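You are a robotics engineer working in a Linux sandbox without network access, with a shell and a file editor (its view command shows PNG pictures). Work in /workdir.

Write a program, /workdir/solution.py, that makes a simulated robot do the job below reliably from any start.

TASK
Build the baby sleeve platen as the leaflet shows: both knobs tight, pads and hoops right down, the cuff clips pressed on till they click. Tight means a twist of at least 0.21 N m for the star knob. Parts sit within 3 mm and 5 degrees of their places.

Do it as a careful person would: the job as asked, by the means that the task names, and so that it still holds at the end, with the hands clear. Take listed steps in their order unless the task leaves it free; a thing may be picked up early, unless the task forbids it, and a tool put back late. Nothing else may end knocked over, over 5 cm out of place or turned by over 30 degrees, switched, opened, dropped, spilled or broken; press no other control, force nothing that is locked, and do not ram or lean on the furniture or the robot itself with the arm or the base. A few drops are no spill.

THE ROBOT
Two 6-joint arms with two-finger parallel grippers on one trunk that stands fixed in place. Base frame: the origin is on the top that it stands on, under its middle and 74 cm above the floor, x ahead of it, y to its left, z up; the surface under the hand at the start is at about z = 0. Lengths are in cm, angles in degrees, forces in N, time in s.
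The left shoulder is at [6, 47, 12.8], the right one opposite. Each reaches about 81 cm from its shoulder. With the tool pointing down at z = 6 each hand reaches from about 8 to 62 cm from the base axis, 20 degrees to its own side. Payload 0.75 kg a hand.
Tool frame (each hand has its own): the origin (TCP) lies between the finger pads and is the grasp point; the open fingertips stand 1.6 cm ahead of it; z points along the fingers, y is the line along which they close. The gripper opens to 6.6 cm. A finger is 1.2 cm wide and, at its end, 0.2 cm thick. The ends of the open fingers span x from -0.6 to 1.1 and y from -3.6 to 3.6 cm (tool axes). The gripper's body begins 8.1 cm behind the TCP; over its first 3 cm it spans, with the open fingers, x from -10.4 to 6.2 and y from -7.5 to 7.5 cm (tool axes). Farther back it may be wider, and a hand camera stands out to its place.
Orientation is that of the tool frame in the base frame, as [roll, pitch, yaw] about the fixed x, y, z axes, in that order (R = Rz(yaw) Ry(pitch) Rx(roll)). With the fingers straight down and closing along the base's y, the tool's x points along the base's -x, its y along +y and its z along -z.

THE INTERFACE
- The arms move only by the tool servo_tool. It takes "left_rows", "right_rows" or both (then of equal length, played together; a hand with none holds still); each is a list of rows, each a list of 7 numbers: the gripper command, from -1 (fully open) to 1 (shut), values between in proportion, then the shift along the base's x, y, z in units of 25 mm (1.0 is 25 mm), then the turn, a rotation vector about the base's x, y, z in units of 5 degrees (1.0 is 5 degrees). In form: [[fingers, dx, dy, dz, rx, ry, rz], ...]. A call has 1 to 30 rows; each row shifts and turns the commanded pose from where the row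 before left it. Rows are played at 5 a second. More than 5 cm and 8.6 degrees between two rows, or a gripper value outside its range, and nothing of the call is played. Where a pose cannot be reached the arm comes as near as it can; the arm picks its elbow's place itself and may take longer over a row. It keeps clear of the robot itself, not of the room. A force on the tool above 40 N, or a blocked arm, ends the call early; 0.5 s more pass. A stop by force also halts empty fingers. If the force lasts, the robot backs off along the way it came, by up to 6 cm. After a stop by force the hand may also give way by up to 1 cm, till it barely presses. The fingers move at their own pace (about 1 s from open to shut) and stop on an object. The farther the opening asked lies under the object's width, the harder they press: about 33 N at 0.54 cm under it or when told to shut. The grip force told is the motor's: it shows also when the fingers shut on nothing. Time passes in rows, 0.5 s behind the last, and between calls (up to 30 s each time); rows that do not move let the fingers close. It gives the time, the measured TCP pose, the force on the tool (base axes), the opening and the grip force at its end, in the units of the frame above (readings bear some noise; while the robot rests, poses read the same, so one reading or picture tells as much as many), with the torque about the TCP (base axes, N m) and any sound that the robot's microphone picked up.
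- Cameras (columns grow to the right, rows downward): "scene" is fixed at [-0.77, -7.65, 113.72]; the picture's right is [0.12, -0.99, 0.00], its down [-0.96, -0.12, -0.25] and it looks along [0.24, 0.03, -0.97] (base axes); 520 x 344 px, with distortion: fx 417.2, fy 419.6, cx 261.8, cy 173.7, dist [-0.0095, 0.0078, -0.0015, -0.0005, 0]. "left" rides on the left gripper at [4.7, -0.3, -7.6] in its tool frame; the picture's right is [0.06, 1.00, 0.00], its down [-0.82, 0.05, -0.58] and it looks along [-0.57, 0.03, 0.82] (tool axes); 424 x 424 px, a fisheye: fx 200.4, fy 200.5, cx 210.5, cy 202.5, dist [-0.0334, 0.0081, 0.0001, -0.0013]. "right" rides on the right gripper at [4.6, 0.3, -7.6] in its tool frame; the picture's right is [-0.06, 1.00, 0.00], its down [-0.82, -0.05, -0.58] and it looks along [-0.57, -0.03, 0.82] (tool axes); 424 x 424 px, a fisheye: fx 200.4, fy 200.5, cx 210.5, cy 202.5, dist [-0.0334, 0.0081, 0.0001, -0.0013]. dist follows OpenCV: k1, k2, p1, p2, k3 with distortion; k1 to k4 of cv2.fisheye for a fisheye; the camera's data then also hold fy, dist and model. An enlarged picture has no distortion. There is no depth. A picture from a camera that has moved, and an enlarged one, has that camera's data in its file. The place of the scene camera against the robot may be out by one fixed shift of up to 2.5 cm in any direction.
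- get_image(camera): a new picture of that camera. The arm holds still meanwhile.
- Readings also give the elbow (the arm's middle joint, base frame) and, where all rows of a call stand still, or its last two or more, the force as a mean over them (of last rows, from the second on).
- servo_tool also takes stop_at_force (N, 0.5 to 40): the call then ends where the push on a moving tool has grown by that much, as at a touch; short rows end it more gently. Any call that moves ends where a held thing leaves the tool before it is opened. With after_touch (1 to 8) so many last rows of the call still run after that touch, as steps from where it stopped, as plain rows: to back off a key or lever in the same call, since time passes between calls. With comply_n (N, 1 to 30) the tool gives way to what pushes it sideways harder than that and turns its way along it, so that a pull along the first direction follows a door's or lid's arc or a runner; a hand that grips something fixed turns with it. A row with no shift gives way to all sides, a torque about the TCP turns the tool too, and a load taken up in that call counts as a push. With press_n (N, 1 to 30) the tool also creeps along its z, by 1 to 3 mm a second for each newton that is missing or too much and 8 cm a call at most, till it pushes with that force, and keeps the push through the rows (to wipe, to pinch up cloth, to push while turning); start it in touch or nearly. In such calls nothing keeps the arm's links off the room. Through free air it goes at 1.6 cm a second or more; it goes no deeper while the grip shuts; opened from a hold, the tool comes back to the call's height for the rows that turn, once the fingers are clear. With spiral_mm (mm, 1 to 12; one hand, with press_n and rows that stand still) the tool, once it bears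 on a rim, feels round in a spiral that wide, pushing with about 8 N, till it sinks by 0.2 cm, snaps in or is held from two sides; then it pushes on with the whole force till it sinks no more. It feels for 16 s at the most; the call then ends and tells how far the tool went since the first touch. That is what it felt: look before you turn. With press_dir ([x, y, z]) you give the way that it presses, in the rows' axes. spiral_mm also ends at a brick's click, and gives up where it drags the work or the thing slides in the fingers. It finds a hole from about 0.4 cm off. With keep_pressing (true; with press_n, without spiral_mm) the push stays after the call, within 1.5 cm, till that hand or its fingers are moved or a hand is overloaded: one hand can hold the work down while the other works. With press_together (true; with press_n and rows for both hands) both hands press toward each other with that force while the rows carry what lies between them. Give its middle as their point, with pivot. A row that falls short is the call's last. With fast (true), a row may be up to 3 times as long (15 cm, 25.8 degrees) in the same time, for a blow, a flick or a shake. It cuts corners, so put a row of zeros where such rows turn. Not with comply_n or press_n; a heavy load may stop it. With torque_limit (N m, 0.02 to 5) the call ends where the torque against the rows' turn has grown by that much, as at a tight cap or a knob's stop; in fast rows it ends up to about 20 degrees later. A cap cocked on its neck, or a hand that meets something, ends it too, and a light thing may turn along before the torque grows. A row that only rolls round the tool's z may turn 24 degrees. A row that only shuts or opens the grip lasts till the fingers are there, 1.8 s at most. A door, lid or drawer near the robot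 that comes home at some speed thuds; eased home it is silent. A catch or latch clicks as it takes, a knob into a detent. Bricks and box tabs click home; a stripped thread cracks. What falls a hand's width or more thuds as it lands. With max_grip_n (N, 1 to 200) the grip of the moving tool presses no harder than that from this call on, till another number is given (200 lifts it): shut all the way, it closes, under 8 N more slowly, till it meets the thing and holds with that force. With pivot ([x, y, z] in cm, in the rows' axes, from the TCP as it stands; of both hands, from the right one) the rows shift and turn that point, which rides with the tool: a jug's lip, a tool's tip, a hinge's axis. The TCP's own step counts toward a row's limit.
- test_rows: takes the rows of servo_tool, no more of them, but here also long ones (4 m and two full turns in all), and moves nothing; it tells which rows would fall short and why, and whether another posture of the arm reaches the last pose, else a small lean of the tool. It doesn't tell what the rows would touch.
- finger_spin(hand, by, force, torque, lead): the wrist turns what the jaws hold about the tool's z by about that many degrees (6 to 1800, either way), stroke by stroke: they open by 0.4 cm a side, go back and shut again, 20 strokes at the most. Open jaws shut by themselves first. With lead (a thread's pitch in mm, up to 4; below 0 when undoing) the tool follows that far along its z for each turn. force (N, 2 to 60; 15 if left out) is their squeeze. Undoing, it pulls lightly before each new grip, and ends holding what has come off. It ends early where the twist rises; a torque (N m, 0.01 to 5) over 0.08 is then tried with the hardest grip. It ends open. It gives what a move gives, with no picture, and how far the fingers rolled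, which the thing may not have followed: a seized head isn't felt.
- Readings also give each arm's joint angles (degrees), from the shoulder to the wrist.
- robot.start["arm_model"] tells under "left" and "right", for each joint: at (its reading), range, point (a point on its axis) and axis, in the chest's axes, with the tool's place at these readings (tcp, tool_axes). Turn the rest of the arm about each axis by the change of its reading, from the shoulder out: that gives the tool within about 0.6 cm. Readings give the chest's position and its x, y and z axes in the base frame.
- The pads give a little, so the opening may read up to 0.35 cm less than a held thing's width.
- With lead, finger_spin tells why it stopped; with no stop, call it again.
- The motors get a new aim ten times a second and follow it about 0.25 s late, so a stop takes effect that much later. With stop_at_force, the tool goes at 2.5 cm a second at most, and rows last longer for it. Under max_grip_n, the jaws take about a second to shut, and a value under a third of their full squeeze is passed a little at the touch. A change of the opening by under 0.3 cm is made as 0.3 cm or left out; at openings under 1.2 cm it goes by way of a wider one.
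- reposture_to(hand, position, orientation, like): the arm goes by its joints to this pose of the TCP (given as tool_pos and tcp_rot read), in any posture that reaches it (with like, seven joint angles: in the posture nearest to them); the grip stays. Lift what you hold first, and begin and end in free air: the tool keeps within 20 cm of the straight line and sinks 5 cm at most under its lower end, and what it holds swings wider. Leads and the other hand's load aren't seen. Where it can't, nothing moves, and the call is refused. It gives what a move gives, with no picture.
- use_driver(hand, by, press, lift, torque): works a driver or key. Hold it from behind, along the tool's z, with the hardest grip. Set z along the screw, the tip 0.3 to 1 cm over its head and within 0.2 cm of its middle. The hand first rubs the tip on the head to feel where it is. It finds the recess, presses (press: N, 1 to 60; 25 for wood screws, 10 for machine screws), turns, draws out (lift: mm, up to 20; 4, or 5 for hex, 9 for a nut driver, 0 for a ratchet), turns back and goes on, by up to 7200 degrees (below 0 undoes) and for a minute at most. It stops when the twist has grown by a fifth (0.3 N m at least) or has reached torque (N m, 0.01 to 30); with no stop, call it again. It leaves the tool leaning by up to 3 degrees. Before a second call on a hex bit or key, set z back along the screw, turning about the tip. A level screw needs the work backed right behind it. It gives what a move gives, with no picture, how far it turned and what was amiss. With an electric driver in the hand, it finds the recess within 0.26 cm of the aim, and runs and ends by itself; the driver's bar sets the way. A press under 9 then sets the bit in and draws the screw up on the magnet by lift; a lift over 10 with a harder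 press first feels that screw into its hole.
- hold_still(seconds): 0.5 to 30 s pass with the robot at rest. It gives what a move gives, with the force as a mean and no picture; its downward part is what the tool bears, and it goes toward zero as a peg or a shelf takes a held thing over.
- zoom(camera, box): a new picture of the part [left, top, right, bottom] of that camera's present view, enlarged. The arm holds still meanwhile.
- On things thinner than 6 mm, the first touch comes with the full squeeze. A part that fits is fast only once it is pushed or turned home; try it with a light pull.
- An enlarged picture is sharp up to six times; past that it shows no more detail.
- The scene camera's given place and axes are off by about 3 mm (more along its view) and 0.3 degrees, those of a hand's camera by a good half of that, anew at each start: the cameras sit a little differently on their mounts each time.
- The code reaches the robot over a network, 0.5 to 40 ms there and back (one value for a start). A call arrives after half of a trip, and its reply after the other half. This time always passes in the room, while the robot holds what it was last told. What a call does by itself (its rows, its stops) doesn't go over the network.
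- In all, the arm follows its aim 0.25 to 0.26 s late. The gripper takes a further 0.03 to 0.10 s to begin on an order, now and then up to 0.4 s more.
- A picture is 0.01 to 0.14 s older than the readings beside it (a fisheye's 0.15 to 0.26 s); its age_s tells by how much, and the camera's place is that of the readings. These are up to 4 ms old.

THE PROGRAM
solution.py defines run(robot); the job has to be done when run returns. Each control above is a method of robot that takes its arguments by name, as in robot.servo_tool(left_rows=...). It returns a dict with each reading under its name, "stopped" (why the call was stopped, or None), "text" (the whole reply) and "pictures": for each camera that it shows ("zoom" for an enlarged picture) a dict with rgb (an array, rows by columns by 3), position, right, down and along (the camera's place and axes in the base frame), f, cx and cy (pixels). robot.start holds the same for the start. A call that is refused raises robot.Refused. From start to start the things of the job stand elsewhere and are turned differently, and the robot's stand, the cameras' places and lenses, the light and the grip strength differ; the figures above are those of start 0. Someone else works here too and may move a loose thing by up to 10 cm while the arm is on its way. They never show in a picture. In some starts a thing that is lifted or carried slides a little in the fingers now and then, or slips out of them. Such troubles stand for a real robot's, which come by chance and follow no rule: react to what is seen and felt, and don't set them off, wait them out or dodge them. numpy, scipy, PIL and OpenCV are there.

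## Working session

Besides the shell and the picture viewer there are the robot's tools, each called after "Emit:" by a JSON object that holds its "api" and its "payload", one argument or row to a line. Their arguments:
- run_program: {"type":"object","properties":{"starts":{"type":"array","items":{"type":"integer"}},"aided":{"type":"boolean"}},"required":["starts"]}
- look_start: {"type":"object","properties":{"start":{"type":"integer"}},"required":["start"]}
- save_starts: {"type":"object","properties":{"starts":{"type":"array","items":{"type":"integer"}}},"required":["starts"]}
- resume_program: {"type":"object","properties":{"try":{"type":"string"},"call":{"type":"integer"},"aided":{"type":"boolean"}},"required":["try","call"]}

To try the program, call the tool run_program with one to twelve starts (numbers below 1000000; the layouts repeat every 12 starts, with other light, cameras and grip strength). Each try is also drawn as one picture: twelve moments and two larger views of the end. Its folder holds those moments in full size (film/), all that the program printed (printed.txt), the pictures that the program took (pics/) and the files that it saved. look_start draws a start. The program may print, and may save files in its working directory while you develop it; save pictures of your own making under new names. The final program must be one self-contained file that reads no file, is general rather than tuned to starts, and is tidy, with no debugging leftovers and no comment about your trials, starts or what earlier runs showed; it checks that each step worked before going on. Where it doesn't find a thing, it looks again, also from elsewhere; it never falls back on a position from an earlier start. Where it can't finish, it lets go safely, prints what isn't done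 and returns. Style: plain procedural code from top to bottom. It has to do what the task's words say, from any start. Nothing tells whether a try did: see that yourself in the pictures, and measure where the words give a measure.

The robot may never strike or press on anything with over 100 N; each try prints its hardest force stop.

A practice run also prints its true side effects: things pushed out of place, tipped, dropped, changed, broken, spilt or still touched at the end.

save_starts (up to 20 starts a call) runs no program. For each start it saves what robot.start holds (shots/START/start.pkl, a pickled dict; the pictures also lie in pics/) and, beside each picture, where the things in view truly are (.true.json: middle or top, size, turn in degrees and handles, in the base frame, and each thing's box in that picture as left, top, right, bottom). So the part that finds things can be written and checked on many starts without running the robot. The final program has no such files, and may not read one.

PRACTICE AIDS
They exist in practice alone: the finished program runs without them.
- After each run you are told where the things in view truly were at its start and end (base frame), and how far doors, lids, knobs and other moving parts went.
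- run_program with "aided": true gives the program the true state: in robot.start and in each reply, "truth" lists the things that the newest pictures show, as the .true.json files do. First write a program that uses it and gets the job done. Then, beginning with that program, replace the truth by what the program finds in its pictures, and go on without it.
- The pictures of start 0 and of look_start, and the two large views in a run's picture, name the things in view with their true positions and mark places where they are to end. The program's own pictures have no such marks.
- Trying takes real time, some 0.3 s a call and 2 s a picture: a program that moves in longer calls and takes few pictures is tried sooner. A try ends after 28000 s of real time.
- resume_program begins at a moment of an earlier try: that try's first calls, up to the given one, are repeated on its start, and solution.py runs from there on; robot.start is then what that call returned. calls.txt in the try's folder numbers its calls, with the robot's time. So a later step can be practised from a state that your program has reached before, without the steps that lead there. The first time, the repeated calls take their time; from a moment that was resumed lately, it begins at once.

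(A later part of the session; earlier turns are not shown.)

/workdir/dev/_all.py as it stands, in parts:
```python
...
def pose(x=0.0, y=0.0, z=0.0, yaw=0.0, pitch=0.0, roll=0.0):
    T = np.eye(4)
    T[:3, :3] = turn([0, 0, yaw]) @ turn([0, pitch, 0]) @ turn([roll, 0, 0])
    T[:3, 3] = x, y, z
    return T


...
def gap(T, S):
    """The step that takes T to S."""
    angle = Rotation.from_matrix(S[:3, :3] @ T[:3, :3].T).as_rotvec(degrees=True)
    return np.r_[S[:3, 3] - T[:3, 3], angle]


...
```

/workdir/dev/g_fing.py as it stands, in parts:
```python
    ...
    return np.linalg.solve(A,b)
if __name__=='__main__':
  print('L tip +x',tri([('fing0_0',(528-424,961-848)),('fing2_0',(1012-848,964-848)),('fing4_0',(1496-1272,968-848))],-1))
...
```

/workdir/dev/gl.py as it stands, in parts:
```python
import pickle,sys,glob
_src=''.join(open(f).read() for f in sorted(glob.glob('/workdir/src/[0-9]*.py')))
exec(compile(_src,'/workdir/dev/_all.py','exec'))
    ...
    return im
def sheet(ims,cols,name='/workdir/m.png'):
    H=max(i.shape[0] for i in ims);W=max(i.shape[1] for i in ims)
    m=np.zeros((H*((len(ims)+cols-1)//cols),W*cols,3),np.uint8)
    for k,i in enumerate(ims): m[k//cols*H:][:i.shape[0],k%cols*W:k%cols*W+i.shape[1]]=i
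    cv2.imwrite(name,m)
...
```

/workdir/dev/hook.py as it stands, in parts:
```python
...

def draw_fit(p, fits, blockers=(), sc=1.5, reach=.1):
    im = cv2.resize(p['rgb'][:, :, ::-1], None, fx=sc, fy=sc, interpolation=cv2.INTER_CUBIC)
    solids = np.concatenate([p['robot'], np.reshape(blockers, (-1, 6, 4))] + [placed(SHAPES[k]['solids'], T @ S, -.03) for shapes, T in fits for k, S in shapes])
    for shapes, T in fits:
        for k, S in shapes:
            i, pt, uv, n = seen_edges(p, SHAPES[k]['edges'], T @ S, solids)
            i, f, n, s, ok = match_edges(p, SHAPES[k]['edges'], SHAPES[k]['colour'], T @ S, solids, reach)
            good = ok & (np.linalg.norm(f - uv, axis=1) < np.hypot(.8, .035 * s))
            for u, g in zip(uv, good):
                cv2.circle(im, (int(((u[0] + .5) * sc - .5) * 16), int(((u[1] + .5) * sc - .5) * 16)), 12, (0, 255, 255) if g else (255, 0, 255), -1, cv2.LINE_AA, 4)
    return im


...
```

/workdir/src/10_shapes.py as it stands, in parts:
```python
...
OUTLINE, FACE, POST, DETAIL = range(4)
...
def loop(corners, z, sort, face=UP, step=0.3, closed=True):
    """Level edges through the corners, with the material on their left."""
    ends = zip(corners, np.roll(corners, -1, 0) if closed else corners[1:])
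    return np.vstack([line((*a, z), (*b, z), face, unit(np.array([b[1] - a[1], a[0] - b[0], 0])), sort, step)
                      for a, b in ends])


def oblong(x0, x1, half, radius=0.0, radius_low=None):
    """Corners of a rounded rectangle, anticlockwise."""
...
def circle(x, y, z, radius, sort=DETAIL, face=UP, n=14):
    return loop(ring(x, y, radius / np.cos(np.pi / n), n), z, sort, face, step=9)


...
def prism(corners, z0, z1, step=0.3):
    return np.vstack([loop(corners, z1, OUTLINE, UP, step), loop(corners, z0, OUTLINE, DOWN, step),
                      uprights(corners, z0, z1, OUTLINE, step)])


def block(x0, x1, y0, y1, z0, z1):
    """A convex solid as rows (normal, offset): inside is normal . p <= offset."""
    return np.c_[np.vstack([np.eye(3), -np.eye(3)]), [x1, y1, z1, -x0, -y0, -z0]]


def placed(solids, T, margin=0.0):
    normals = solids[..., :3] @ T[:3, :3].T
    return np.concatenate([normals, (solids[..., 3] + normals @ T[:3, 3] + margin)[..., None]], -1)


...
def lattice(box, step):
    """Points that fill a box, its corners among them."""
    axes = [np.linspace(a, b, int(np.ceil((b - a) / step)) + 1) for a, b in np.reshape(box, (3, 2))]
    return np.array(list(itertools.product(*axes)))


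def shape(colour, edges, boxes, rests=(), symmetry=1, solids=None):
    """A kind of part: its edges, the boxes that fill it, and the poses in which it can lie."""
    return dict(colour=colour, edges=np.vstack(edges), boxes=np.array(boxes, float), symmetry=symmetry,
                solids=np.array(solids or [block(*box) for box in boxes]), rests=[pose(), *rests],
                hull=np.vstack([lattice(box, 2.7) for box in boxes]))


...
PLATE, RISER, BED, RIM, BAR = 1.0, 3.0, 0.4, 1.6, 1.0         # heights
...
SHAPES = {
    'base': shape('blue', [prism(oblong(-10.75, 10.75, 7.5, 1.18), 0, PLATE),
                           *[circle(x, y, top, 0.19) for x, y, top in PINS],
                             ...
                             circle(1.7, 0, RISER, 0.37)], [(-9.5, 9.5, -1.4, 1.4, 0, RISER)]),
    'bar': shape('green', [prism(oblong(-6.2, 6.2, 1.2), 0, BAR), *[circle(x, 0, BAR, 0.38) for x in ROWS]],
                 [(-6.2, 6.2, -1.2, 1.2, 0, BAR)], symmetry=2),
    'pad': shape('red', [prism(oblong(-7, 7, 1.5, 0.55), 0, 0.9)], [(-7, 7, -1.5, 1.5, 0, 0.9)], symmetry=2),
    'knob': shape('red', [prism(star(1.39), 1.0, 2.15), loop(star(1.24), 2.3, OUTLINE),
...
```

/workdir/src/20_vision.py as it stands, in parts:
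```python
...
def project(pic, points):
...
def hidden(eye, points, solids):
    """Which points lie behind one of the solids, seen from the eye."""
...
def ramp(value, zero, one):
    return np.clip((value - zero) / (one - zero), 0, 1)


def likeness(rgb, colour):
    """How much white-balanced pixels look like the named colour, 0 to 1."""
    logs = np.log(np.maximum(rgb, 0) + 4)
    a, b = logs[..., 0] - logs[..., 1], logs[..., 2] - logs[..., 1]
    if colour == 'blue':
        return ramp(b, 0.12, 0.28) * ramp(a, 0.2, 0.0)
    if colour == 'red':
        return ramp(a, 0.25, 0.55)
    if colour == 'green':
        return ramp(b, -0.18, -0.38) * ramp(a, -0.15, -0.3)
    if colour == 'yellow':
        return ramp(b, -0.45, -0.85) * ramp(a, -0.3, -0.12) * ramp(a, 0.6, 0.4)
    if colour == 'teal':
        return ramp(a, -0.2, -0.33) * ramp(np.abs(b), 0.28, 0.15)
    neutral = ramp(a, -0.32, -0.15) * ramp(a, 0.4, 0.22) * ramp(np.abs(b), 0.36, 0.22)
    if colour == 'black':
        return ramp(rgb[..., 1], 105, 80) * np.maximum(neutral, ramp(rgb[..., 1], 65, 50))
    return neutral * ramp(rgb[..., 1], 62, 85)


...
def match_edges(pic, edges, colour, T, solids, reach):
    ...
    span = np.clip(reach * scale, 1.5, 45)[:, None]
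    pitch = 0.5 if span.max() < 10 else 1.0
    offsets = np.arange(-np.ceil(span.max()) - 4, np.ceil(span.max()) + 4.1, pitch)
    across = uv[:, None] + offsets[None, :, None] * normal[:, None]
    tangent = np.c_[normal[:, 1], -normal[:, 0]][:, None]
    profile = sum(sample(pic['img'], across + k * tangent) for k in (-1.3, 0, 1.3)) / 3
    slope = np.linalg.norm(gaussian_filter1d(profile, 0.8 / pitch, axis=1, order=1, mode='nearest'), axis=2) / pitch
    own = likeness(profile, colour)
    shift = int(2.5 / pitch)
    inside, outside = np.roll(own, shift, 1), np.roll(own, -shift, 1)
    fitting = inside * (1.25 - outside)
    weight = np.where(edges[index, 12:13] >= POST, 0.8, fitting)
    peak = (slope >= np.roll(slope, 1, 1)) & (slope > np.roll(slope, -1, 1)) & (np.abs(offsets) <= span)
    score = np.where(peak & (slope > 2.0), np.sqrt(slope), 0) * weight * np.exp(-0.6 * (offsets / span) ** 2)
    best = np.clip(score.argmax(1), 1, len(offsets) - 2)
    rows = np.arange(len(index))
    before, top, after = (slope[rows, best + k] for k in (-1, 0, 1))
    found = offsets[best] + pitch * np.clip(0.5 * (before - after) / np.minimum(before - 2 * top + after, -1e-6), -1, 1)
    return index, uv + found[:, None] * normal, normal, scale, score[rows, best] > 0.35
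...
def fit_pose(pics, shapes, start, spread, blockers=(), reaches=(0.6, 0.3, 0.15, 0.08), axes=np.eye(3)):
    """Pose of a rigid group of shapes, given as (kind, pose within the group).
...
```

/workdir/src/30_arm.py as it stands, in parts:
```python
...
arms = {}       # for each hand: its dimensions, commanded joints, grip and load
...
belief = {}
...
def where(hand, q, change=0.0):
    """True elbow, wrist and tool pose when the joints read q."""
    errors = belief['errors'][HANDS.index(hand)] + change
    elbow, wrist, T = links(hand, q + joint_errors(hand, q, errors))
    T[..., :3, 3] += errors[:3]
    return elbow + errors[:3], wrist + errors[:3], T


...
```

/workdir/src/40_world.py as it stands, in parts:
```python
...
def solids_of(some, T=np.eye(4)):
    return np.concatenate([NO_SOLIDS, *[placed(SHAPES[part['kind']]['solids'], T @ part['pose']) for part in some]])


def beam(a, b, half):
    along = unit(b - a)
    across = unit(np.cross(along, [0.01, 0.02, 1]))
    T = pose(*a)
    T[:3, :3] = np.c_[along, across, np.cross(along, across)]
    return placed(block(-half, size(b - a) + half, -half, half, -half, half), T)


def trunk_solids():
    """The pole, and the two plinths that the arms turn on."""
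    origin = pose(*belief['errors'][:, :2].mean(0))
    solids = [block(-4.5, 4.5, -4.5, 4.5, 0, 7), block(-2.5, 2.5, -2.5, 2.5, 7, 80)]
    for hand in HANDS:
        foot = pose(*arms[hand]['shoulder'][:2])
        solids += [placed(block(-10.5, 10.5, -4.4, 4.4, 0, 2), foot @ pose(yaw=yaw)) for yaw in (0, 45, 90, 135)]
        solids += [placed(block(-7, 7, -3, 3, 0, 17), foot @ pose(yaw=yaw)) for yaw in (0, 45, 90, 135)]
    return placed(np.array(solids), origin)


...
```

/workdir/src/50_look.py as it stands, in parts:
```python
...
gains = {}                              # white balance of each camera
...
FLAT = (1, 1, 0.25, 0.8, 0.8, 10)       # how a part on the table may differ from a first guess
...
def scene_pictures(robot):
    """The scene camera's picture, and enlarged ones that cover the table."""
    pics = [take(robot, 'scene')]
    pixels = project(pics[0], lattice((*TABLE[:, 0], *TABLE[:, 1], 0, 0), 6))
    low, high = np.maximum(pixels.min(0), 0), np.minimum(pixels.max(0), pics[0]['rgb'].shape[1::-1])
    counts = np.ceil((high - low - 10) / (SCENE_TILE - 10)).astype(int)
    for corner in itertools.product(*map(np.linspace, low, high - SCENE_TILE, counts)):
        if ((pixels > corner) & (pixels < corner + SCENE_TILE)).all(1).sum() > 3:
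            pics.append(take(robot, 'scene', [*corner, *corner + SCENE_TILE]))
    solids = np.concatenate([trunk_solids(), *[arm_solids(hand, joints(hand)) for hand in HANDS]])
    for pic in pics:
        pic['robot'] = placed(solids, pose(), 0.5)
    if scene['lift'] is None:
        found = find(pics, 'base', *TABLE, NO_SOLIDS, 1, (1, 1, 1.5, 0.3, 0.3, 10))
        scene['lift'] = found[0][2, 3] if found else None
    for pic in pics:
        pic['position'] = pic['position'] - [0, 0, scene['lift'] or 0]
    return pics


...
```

```bash
cd /workdir; grep -v '\[rec' runs/018_start5/printed.txt | grep -v travel | head -110; cat > dev/v.py <<'E'
# usage: v.py run rec[:pic] ...   -> m.png
import sys,glob,pickle
exec(''.join(open(f).read() for f in sorted(glob.glob('/workdir/src/[0-9]*.py')))+open('/workdir/dev/hook.py').read())
def load(run):
    D=pickle.load(open(glob.glob(f'/workdir/runs/{run}*/log.pkl')[0],'rb'))
    gains.update(D['gains']);arms.update(D['arms']);belief.update(D['belief'])
    for e in D['log']:
        for p in e['pics'] or []: p['img']=(p['rgb']*gains[e['hand']]).astype(np.float32)
    return D
def sheet(ims,cols,name='/workdir/m.png'):
    H=max(i.shape[0] for i in ims);W=max(i.shape[1] for i in ims);cols=min(cols,len(ims))
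    m=np.zeros((H*((len(ims)+cols-1)//cols),W*cols,3),np.uint8)
    for k,i in enumerate(ims): m[k//cols*H:][:i.shape[0],k%cols*W:k%cols*W+i.shape[1]]=i
    cv2.imwrite(name,m)
if __name__=='__main__':
    D=load(sys.argv[1]);ims=[];sc=1.2;cols=3;raw=False
    for a in sys.argv[2:]:
        if a[0]=='s': sc=float(a[1:]);continue
        if a[0]=='c': cols=int(a[1:]);continue
        if a=='raw': raw=not raw;continue
        n,*k=a.split(':');e=D['log'][int(n)]
        for j,p in enumerate(e['pics']):
            if k and str(j) not in k[0]: continue
            im=draw_fit(p,[] if raw else e['fits'],e['blockers'],sc);cv2.putText(im,f"{n}:{j} {e['what']}",(4,14),0,.5,(255,255,255));ims.append(im)
    sheet(ims,cols)
E
python3 dev/v.py 018 0 1 2 3 
```

```text
  find base [24.2  3.   3.4] -90 0.9 937 1.0
  find base [24.3  7.9  3.3] 90 0.44 440 1.0
  find base [24.3 -2.5  3.3] -90 0.46 440 1.0
  find base [24.2  3.   3.1] -90 0.9 937 1.0
  find base [24.3  8.2  3. ] 90 0.47 462 1.0
  find base [27.7 -0.3  3.1] -180 0.33 359 1.0
  find leaflet [56.8 -3.  -0.2] -92 0.66 200 1.0
  find leaflet [67.6 16.5 -0.1] 178 0.4 84 1.0
  find leaflet [ 62.8 -25.6  -0.2] 173 0.27 59 1.0
  find bed [11.5 28.2  0.7] 57 0.9 1203 1.0
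  find bed [ 8.  22.7  0.6] -123 0.48 598 1.0
  find bed [15.3 32.9  0.8] 52 0.28 406 1.0
  find bed [ 4.4 17.3  0.7] -123 0.43 570 0.99
  find hoop [ 43.8 -24.8   0.9] 179 1.0 656 1.0
  find hoop [ 9.2 24.6  0.6] 56 0.52 354 0.5
  find hoop [48.3 31.1  1. ] 84 0.98 862 1.0
  find hoop [11.6 28.2  0.7] 57 0.43 270 0.48
  find riser [ 28.3 -19.1   1.4] -96 0.98 395 1.0
  find riser [29.4 30.8  1.5] -100 0.97 492 1.0
  find riser [28.7 26.5  1.5] -100 0.61 281 1.0
  find riser [30.2 35.4  1.5] 80 0.62 309 1.0
  find bar [44.4 10.2  0.5] 61 0.98 260 1.0
  find bar [45.7 12.4  0.5] 61 0.51 143 1.0
  find bar [42.9  7.5  0.5] 61 0.53 141 1.0
  find pad [44.1 -6.5  0.3] 54 1.0 312 1.0
  find pad [35.3  9.9  0.3] 91 0.99 319 1.0
  find pad [42.2 -9.1  0.3] 54 0.65 218 1.0
  find pad [46.  -3.9  0.3] 55 0.68 201 1.0
  find knob [ 38.  -38.3   1. ] 65 0.89 295 1.0
  find knob [32.  45.3  1.1] 50 0.77 111 1.0
  find knob [46.9 -1.6  1.1] 94 0.53 84 0.81
  find knob [34.9 15.8  1.1] 45 0.5 101 0.75
  find clip [ 29.6 -33.3   0.7] -11 0.77 155 1.0
  find clip [ 30.9 -31.3   1.4] 157 0.36 63 1.0
  find clip [ 28.9 -35.3   1.4] 147 0.37 69 0.9
  find clip [ 25.2 -48.5   1.4] 90 0.0 0 0.2
  find bed [ 18.8 -17.4   0.8] -92 0.61 370 0.57
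  find bed [ 18.7 -23.    0.8] -92 0.89 457 0.47
  find bed [-12.1  17.8   0.8] -87 0.31 270 0.87
  find clip [ 25.2 -48.5   1.4] 90 0.0 0 0.2
  find clip [ 27.  -46.7   1.4] 0 0.0 0 0.25
  find clip [23.1 15.1  1.4] 72 0.0 0 0.1
  find bed [ 18.8 -17.5   0.8] -92 0.62 381 0.57
  find bed [ 18.7 -23.    0.8] -92 0.9 462 0.47
  find bed [ 31.3 -62.    0.8] 5 0.29 231 0.74
  find clip [ 25.2 -48.5   1.4] 90 0.0 0 0.2
  find clip [ 27.  -46.7   1.4] 0 0.0 0 0.25
  find clip [51.6 42.7  1.4] 90 0.0 0 0.1
  fingers left [0.05 0.07 0.14] 0.99 154
  find base [25.5  2.1  3.1] -85 0.9 281 0.96
  find base [24.9  7.4  3.6] -85 0.39 133 0.98
  find base [28.9 -1.2  2.7] 5 0.46 132 0.86
  orient left [-0.72  0.51  0.08 -0.42 -1.62 -4.88] 0.82 893 sd [0.01 0.01 0.01 0.06 0.08 0.03]
  find base [24.2  3.2  3.1] -90 0.83 231 0.83
  find base [24.   8.4  2.6] 90 0.4 117 0.92
  find base [24.4 -1.9  3.4] 90 0.49 130 0.81
  orient left [-0.02 -0.1  -0.1  -0.2  -0.27 -0.14] 0.87 586 sd [0.01 0.01 0.02 0.08 0.08 0.05]
  orient left [ 0.04  0.12  0.02 -0.25  0.05  0.21] 0.73 701 sd [0.01 0.01 0.02 0.06 0.06 0.03]
  orient left [-0.29  0.04 -0.01  0.04 -0.03 -0.12] 0.8 703 sd [0.01 0.02 0.02 0.06 0.05 0.03]
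  orient left [ 0.06  0.04  0.14  0.03 -0.36 -0.01] 0.71 748 sd [0.01 0.01 0.02 0.07 0.1  0.04]
  find bed [ 4.4 39.7  0.8] -18 0.13 6 0.07
  find bed [11.9 45.6  0.8] -90 0.28 29 0.21
  find clip [15.8  9.   1.4] 0 0.0 0 0.05
  find clip [13.4  9.6  1.4] 108 0.0 0 0.05
  orient left [-0.17  0.06 -0.02 -0.12 -0.57  0.33] 0.85 573 sd [0.01 0.02 0.05 0.11 0.17 0.05]
  find bed [26.3 15.2  0.8] -151 0.0 0 0.04
  find bed [33.1 10.7  0.8] 86 0.17 11 0.12
  find clip [36.1 22.1  0.8] 140 0.11 5 0.3
  find clip [36.4 46.8  1.4] 72 0.0 0 0.15
  orient left [-0.04 -0.05 -0.01 -0.29 -0.13 -0.14] 0.91 900 sd [0.01 0.01 0.02 0.08 0.1  0.03]
  find bed [ 25.6 -16.4   0.8] -94 0.0 0 0.0
  find bed [25.4 30.7  0.8] 100 0.0 0 0.07
  find clip [28.  -4.4  1.4] 90 0.0 0 0.05
  find clip [28.7 19.8  1.4] 72 0.0 0 0.1
  find clip [29.2 -6.5  1.4] 0 0.0 0 0.05
  orient left [-0.03 -0.02 -0.    0.19 -0.24 -0.19] 0.85 835 sd [0.01 0.01 0.02 0.06 0.13 0.03]
  find bed [ 18.7 -23.    0.8] -92 0.77 309 0.96
  find bed [ 18.9 -16.3   0.7] 88 0.55 173 0.8
  find bed [ 19.1 -10.6   0.8] 88 0.49 132 0.65
  find clip [15.  13.8  1.4] 72 0.0 0 0.05
  find clip [14.6 -9.6  1.4] 90 0.0 0 0.15
  orient left [ 0.07  0.08 -0.1  -0.82  1.39 -0.25] 0.91 373 sd [0.02 0.02 0.13 0.42 0.46 0.09]
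  find clip [21.9 51.6  0.7] 32 0.88 64 1.0
  find clip [24.2 50.3  1.4] 79 0.24 20 1.0
  find clip [15.2 57.5  1.4] 18 0.0 0 0.1
base (array([24.2,  3. ,  3.1]), -90)
leaflet (array([56.8, -3. , -0.2]), -92)
bed (array([11.5, 28.2,  0.8]), 57)
bed (array([ 18.6, -23. ,   0.8]), -92)
hoop (array([ 43.8, -24.8,   0.6]), 179)
hoop (array([48.3, 31.1,  0.6]), 84)
riser (array([ 28.3, -19.1,   1.5]), -96)
riser (array([29.4, 30.8,  1.5]), -100)
bar (array([44.4, 10.2,  0.5]), 61)
pad (array([44.1, -6.5,  0.4]), 54)
pad (array([35.3,  9.9,  0.4]), 91)
knob (array([ 38. , -38.3,   1.1]), 65)
knob (array([32. , 45.3,  1.1]), 50)
clip (array([ 29.6, -33.3,   0.8]), 153)
clip (array([22. , 51.6,  0.8]), -135)
[[-1.8   1.05 -0.03 -0.32  0.09 -0.26  1.42 -1.18  4.51 -0.06 -0.05 -0.03  0.04]
 [-1.72  1.01  0.    0.    0.    0.    0.    0.    0.    0.    0.    0.    0.  ]]
  orient left [-0.02  0.06 -0.09 -0.08  0.19  0.01] 0.84 454 sd [0.01 0.01 0.01 0.06 0.05 0.06]
  measure base [-0.13 -0.01 -0.06 -0.34  0.06  0.45] 0.81 315
  orient left [-0.05 -0.03  0.11 -0.13  0.23 -0.03] 0.92 406 sd [0.01 0.01 0.03 0.2  0.15 0.05]
  measure bed [-0.01 -0.02  0.06  0.21  0.51 -0.01] 0.94 505
  orient left [-0.21  0.01 -0.16 -0.47 -0.15  0.43] 0.94 346 sd [0.02 0.02 0.05 0.19 0.09 0.1 ]
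  measure hoop [-0.01 -0.01 -0.01 -0.2   0.24  0.11] 0.97 379
  orient left [ 0.1   0.02 -0.04  0.01 -0.11  0.02] 0.79 635 sd [0.01 0.02 0.01 0.06 0.05 0.04]
  measure riser [-0.12 -0.02 -0.16  0.19  0.15  0.05] 0.89 201
```

View /workdir/m.png

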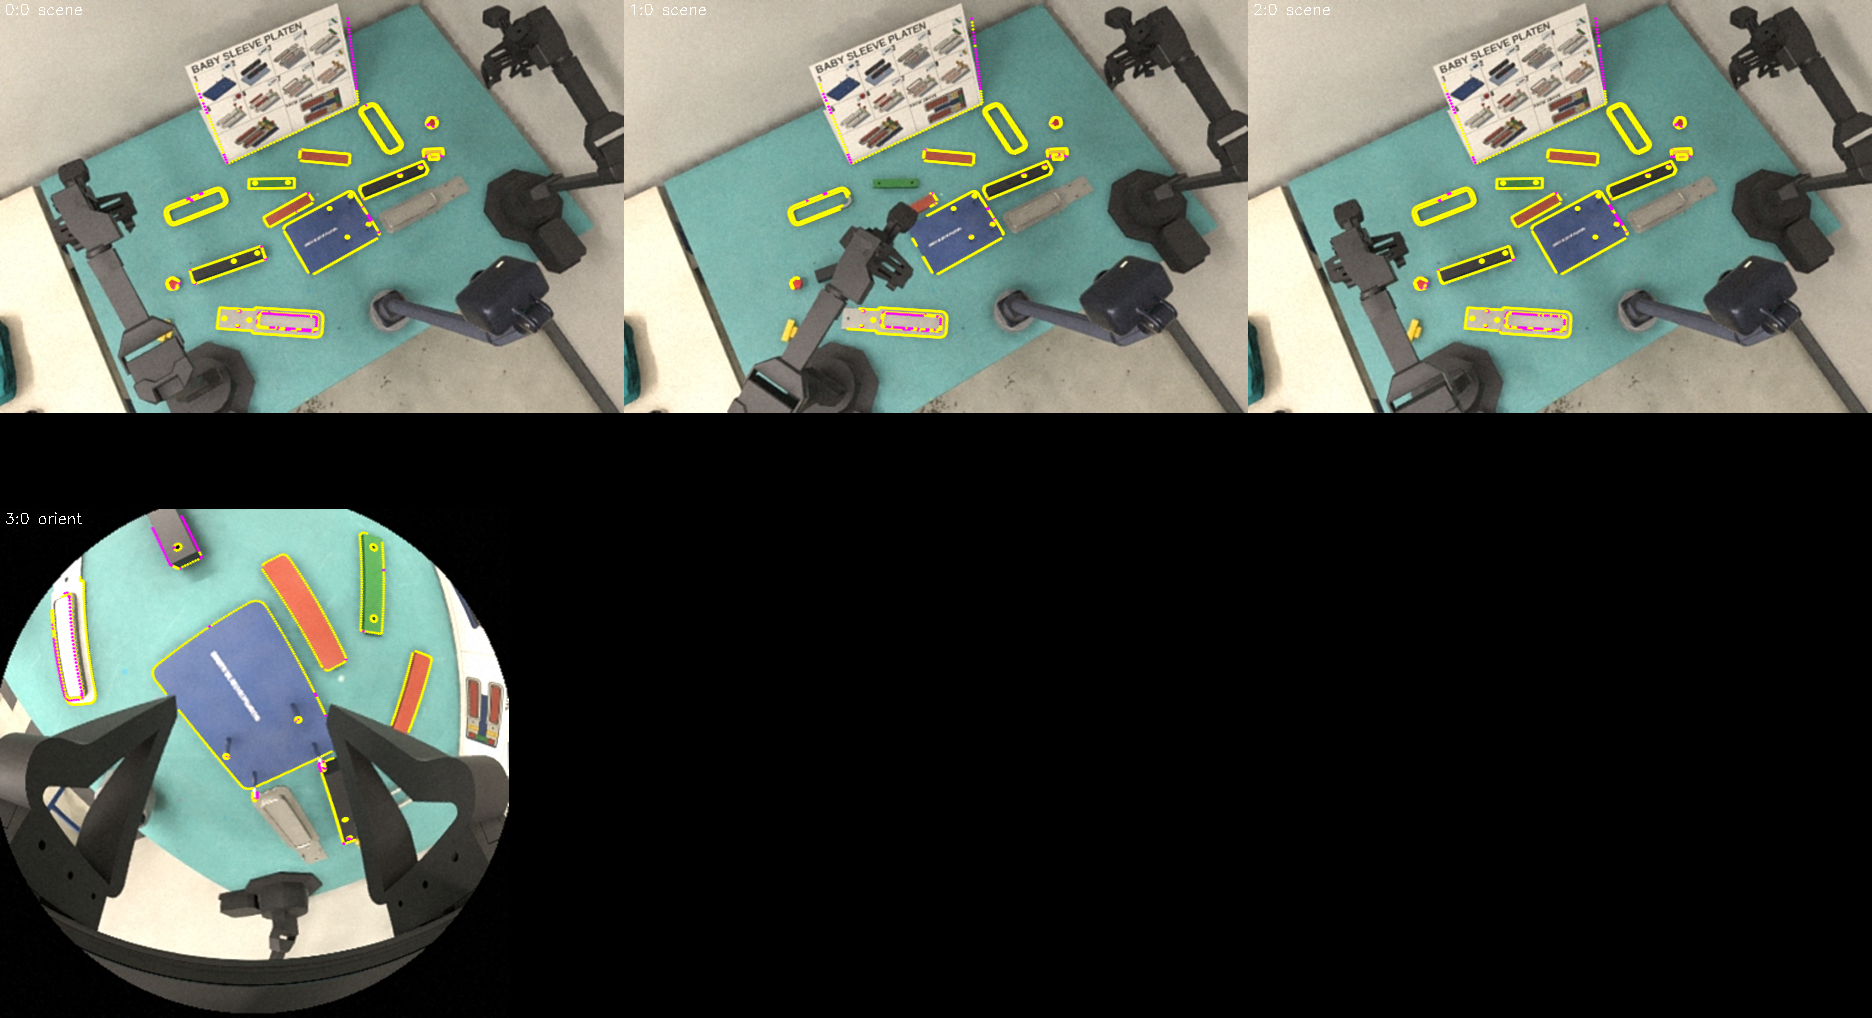

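```bash
cd /workdir; cat > dev/t2.py <<'E'
from v import *
D=load('018');ims=[]
for n in (0,2):
    e=D['log'][n];p=e['pics'][0];print(p['position'])
    g=lattice((-30,90,-80,80,0,0),.5);uv=project(p,g);im=cv2.resize(p['rgb'][:,:,::-1],None,fx=1.7,fy=1.7)
    S=np.concatenate([p['robot'],solids_of([dict(kind=k,pose=T) for k,T in e['fits'][0][0]])])
    for i,s in enumerate(S):
        h=hidden(p['position'],g,s[None])
        if h.any() and hidden(p['position'],np.array([[19,-25,.5]]),s[None])[0]: print(i,s)
        for u in uv[h][::3]: cv2.circle(im,tuple((u*1.7).astype(int).tolist()),0,(0,0,255))
    ims.append(im)
sheet(ims,2)
E
python3 dev/t2.py
```

```text
[-14.66  30.5  137.49]
1 [[ 1.   0.   0.   3. ]
 [ 0.   1.   0.   3. ]
 [ 0.   0.   1.  80.5]
 [-1.   0.   0.   3. ]
 [ 0.  -1.   0.   3. ]
 [ 0.   0.  -1.  -6.5]]
[-14.66  30.5  137.49]
1 [[ 1.   0.   0.   3. ]
 [ 0.   1.   0.   3. ]
 [ 0.   0.   1.  80.5]
 [-1.   0.   0.   3. ]
 [ 0.  -1.   0.   3. ]
 [ 0.   0.  -1.  -6.5]]
```

```bash
cd /workdir; cat > dev/t3.py <<'E'
from v import *
from scipy.optimize import least_squares
obs={1:((1073-624,135),(1078-624,100)),4:((1187-624,523-412),(1205-624,465-412)),5:((1760-1248,745-412),(1750-1248,703-412)),3:((495,745-412),(475,705-412)),2:((1775-1248,325),(1765-1248,282))}
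P={k:pickle.load(open(f'shots/{k}/start.pkl','rb'))['pictures']['scene'] for k in obs}
for j in (0,1):
    s=least_squares(lambda X:np.concatenate([project(P[k],X)-np.array(o[j])/1.2 for k,o in obs.items()]),[0,0,50.],loss='soft_l1',f_scale=4);print(s.x,s.fun)
E
python3 dev/t3.py
```

```text
[-19.44  -2.13  56.07] [12.69 -0.99 -1.61 -3.63  7.69  2.08 -9.23  4.79 -6.75 -1.11]
[-13.97  -1.41  67.87] [-1.31 -7.04 -4.04 -0.27 17.66 -2.87  1.15 10.25 -2.25  7.78]
```

```bash
cd /workdir; python3 - <<'E'
s=open('src/40_world.py').read()
s=s.replace("solids = [block(-4.5, 4.5, -4.5, 4.5, 0, 7), block(-2.5, 2.5, -2.5, 2.5, 7, 80)]",
"solids = [block(-4.5, 4.5, -4.5, 4.5, 0, 7), beam(np.array([0, 0, 5.0]), np.array([-19, 0, 56.0]), 2.5),\n              block(-24, -6, -9, 9, 55, 77)]").replace('"""The pole, and the two','"""The pole with its head, and the two')
open('src/40_world.py','w').write(s)
s=open('src/50_look.py').read()
s=s.replace("pic['robot'] = placed(solids, pose(), 0.5)","pic['robot'] = solids")
open('src/50_look.py','w').write(s)
s=open('src/20_vision.py').read()
s=s.replace("return ramp(rgb[..., 1], 105, 80) * np.maximum(neutral, ramp(rgb[..., 1], 65, 50))","return np.maximum(neutral * np.maximum(ramp(rgb[..., 1], 105, 80), 0.6 * ramp(rgb[..., 1], 200, 160)), ramp(rgb.max(-1), 65, 50))")
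open('src/20_vision.py','w').write(s)
E
grep measure runs/018_start5/printed.txt -A1 | grep -v '^--' | paste - - | cut -c1-120; python3 dev/v.py 018 s1 c4 13 15 19 21 23 25 39 41
```

```text
  measure base [-0.13 -0.01 -0.06 -0.34  0.06  0.45] 0.81 315	    [rec 13 t=66 cpu=18]
  measure bed [-0.01 -0.02  0.06  0.21  0.51 -0.01] 0.94 505	    [rec 15 t=70 cpu=18]
  measure hoop [-0.01 -0.01 -0.01 -0.2   0.24  0.11] 0.97 379	    [rec 17 t=74 cpu=18]
  measure riser [-0.12 -0.02 -0.16  0.19  0.15  0.05] 0.89 201	    [rec 19 t=76 cpu=19]
  measure bar [ 0.    0.09 -0.07 -0.13 -0.01  0.46] 0.8 202	    [rec 21 t=85 cpu=19]
  measure pad [-0.25  0.17 -0.28 -0.07 -0.32  0.07] 0.99 181	    [rec 23 t=94 cpu=19]
  measure knob [-0.19  0.09 -0.19 -0.01 -0.1   2.05] 0.86 119	    [rec 25 t=104 cpu=19]
  measure clip [ 0.    0.01  0.   -0.8   0.65 -0.11] 0.93 130	    [rec 27 t=110 cpu=19]
  measure bed [ 0.    0.04  0.02 -0.29  0.3  -0.12] 0.95 603	    [rec 33 t=135 cpu=20]
  measure hoop [ 0.07 -0.    0.02 -0.12  0.58  0.24] 0.99 432	    [rec 35 t=138 cpu=20]
  measure riser [-0.02 -0.61 -0.   -0.14  0.    0.74] 0.1 31	    [rec 37 t=141 cpu=20]
  measure pad [-0.03  0.09 -0.18  0.1  -0.03  0.13] 0.74 141	    [rec 39 t=145 cpu=20]
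  measure knob [-0.01 -0.05 -0.13  0.09 -0.12 -0.37] 0.88 132	    [rec 41 t=154 cpu=21]
  measure clip [-0.    0.02  0.05 -0.15 -0.16 -0.02] 0.91 135	    [rec 43 t=156 cpu=21]
```

View /workdir/m.png

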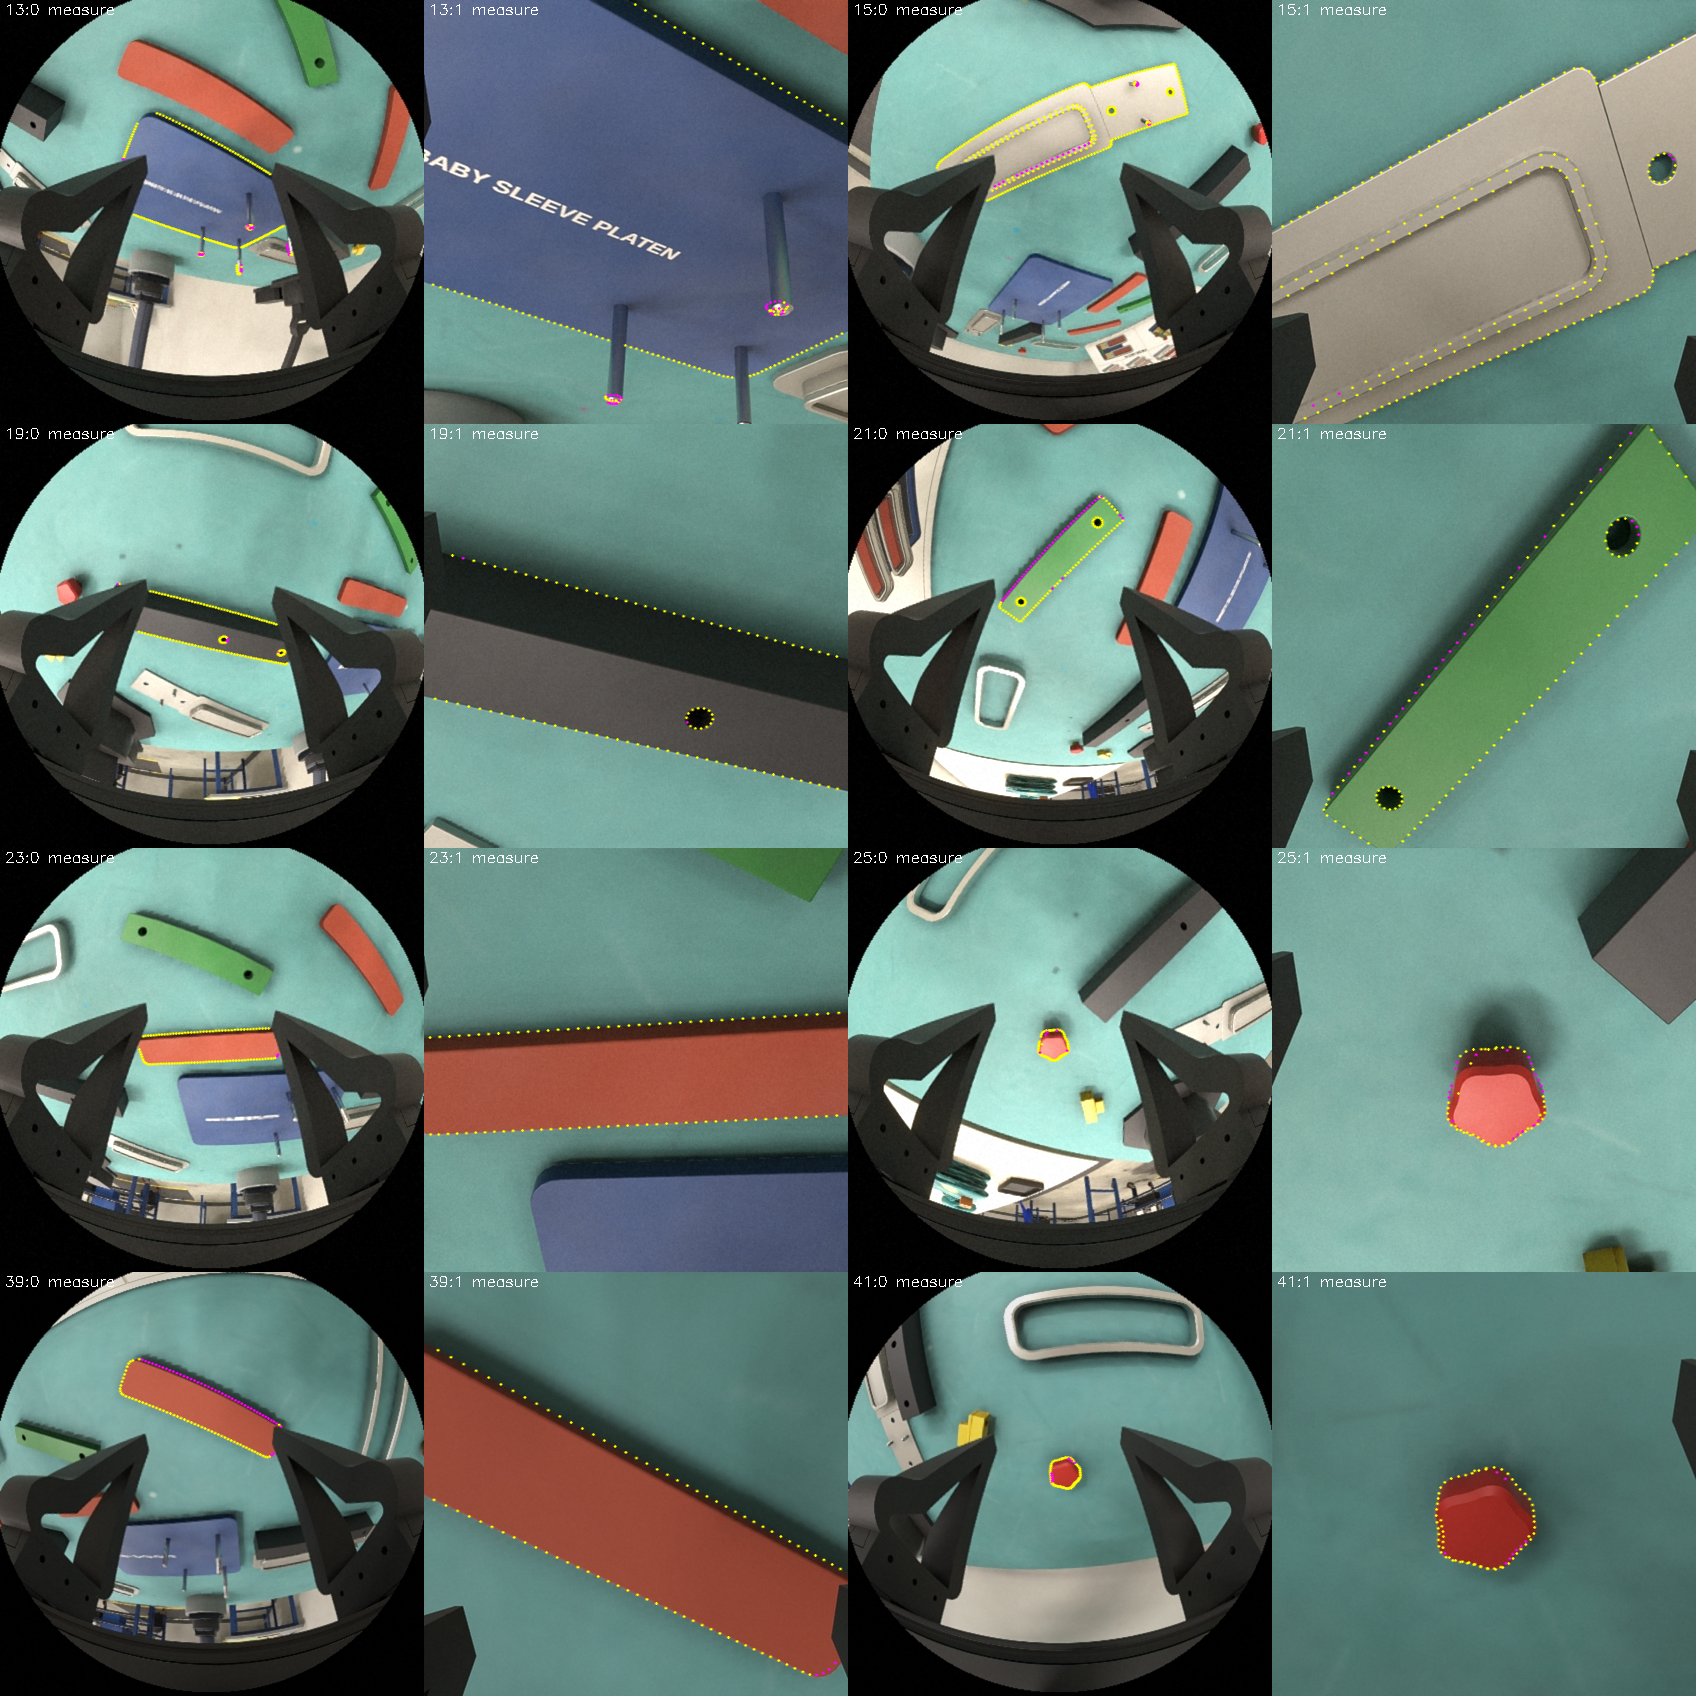

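```bash
cd /workdir; cat > dev/t4.py <<'E'
from v import *
D=load('018')
for n,e in enumerate(D['log']):
    if e['what']=='measure':
        (sh,T0),=e['fits'];o=[]
        for pics in (e['pics'][:1],e['pics'][1:],e['pics']):
            T,c,s,k=fit_pose(pics,sh,T0,FLAT,e['blockers'],(.9,.5,.25,.12,.07));o.append('%s %.2f %d'%(gap(T0,T)[[0,1,2,5]],s,k))
        print(n,sh[0][0],'z0 %.2f'%T0[2,3],*o,sep=' | ')
sh=[]
for n,e in enumerate(D['log']):
    if e['what']=='orient':
        (g,T0),=e['fits'];T,c,s,k=fit_pose(e['pics'],g,T0,(.7,.7,.7,2,2,2),(),(1.2,.6,.3,.15));sh.append(s)
print(np.mean(sh),np.min(sh))
E
python3 dev/t4.py; python3 - <<'E'
s=open('src/10_shapes.py').read()
s=s.replace("[prism(oblong(-10.75, 10.75, 7.5, 1.18), 0, PLATE),","[loop(oblong(-10.75, 10.75, 7.5, 1.18), PLATE, FACE),")
s=s.replace("[prism(oblong(-6.2, 6.2, 1.2), 0, BAR),","[loop(oblong(-6.2, 6.2, 1.2), BAR, FACE),")
s=s.replace("[prism(oblong(-7, 7, 1.5, 0.55), 0, 0.9)]","[loop(oblong(-7, 7, 1.5, 0.55), 0.9, FACE)]")
open('src/10_shapes.py','w').write(s)
s=open('src/20_vision.py').read()
s=s.replace("""    shift = int(2.5 / pitch)
    inside, outside = np.roll(own, shift, 1), np.roll(own, -shift, 1)
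""","""    lit = own * profile.sum(2)
    lit *= own.max(1, keepdims=True) / (lit.max(1, keepdims=True) + 1e-6)       # a top face is brighter than its sides
    own = np.where(edges[index, 12:13] == FACE, lit, own)
    inside, outside = np.roll(own, int(2.5 / pitch), 1), np.roll(own, -int(2.5 / pitch), 1)
""")
open('src/20_vision.py','w').write(s)
E
python3 dev/t4.py
```

```text
13 | base | z0 -0.05 | [ 0.02  0.02  0.02 -0.26] 0.79 188 | [-0.16 -0.17 -0.16  0.06] 0.78 120 | [-0.08 -0.01 -0.09  0.27] 0.79 308
15 | bed | z0 -0.00 | [-0.01  0.02 -0.03  0.01] 0.91 314 | [ 0.01 -0.01 -0.01 -0.07] 0.97 191 | [-0.  0.  0. -0.] 0.93 504
17 | hoop | z0 0.09 | [-0.02  0.02 -0.02  0.13] 0.94 205 | [-0.02 -0.01 -0.04  0.05] 1.00 173 | [-0.01  0.   -0.01  0.05] 0.96 377
19 | riser | z0 -0.13 | [-0.03 -0.01 -0.05  0.02] 0.95 123 | [0.   0.   0.01 0.02] 0.99 95 | [-0. -0. -0. -0.] 0.97 219
21 | bar | z0 -0.06 | [ 0.03 -0.01 -0.02 -0.18] 0.69 91 | [-0.01 -0.03  0.05  0.  ] 0.97 116 | [ 0.  0. -0.  0.] 0.80 202
23 | pad | z0 -0.31 | [-0.01  0.04 -0.04  0.1 ] 0.97 96 | [-0.01  0.02 -0.01 -0.04] 1.00 84 | [-0.    0.01 -0.    0.03] 0.99 181
25 | knob | z0 -0.18 | [-0.    0.03 -0.05 -1.4 ] 0.93 63 | [-0.02 -0.03  0.03 -2.49] 0.81 55 | [-0.03  0.04 -0.08 -1.48] 0.85 116
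27 | clip | z0 0.73 | [-0.01  0.    0.02 -0.04] 0.96 67 | [0.01 0.   0.03 0.  ] 0.94 66 | [ 0.    0.    0.02 -0.01] 0.93 130
33 | bed | z0 0.01 | [-0.01 -0.04 -0.01  0.09] 0.93 379 | [ 0.01  0.02 -0.02  0.02] 0.99 225 | [-0.   -0.    0.   -0.01] 0.95 603
35 | hoop | z0 0.10 | [ 0.01 -0.01 -0.02 -0.03] 0.98 246 | [ 0.02 -0.    0.    0.  ] 1.00 184 | [ 0. -0.  0.  0.] 0.99 431
37 | riser | z0 -0.05 | [-0.2   0.03 -0.02  1.46] 0.18 34 | [0.35 0.82 0.03 2.16] 0.15 18 | [ 0.   -0.01  0.02 -0.06] 0.10 32
39 | pad | z0 -0.13 | [-0.12  0.43 -0.85  0.08] 0.95 102 | [-0.09 -0.13  0.   -0.01] 1.00 84 | [-0.    0.   -0.   -0.01] 0.74 141
41 | knob | z0 -0.18 | [-0.04 -0.06 -0.14 -0.09] 0.87 65 | [ 0.01  0.    0.01 -0.03] 0.89 67 | [ 0.   -0.01 -0.02  0.04] 0.87 131
43 | clip | z0 0.79 | [-0.01 -0.04 -0.07  0.23] 0.89 66 | [-0.    0.01  0.03 -0.09] 0.88 65 | [-0.    0.    0.02 -0.03] 0.91 134
0.8269311470521638 0.5506172839506173
13 | base | z0 -0.05 | [ 0.23  0.04  0.11 -0.55] 0.88 208 | [ 0.04 -0.17 -0.03 -0.64] 0.79 121 | [ 0.06  0.01 -0.04 -0.06] 0.82 324
15 | bed | z0 -0.00 | [-0.01  0.02 -0.03  0.01] 0.91 314 | [ 0.01 -0.01 -0.01 -0.07] 0.97 191 | [-0.  0.  0. -0.] 0.93 504
17 | hoop | z0 0.09 | [-0.02  0.02 -0.02  0.13] 0.94 205 | [-0.02 -0.01 -0.04  0.05] 1.00 173 | [-0.01  0.   -0.01  0.05] 0.96 376
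19 | riser | z0 -0.13 | [-0.03 -0.01 -0.05  0.02] 0.95 123 | [0.   0.   0.01 0.02] 0.99 95 | [-0. -0. -0. -0.] 0.97 219
21 | bar | z0 -0.06 | [ 0.01 -0.01 -0.05 -0.06] 0.97 122 | [-0.01  0.   -0.02 -0.02] 0.97 113 | [-0.01  0.   -0.03 -0.05] 0.98 238
23 | pad | z0 -0.31 | [ 0.15 -0.08  0.16 -0.05] 1.00 96 | [ 0.12 -0.05  0.15 -0.01] 1.00 82 | [ 0.14 -0.09  0.17  0.01] 1.00 178
25 | knob | z0 -0.18 | [-0.    0.03 -0.05 -1.4 ] 0.93 63 | [-0.02 -0.03  0.03 -2.49] 0.81 55 | [-0.03  0.04 -0.08 -1.48] 0.85 116
27 | clip | z0 0.73 | [-0.01  0.    0.02 -0.04] 0.96 67 | [0.01 0.   0.03 0.  ] 0.94 66 | [ 0.    0.    0.02 -0.01] 0.93 130
33 | bed | z0 0.01 | [-0.01 -0.04 -0.01  0.09] 0.93 379 | [ 0.01  0.02 -0.02  0.02] 1.00 226 | [-0.   -0.    0.   -0.01] 0.95 602
35 | hoop | z0 0.10 | [ 0.01 -0.01 -0.02 -0.03] 0.98 246 | [ 0.02 -0.    0.    0.  ] 1.00 184 | [ 0. -0.  0.  0.] 0.99 431
37 | riser | z0 -0.05 | [-0.2   0.03 -0.02  1.46] 0.18 34 | [0.35 0.82 0.03 2.16] 0.15 18 | [ 0.   -0.01  0.02 -0.06] 0.10 32
39 | pad | z0 -0.13 | [ 0.    0.03 -0.06  0.07] 0.97 100 | [-0.14 -0.16 -0.06 -0.09] 1.00 82 | [-0.01  0.02 -0.04 -0.05] 0.96 177
41 | knob | z0 -0.18 | [-0.04 -0.06 -0.14 -0.09] 0.87 65 | [ 0.01  0.    0.01 -0.03] 0.89 67 | [ 0.   -0.01 -0.02  0.04] 0.87 131
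43 | clip | z0 0.79 | [-0.01 -0.04 -0.07  0.23] 0.89 66 | [-0.    0.01  0.03 -0.09] 0.88 65 | [-0.    0.    0.02 -0.03] 0.91 134
0.8318860984286256 0.553770086526576
```

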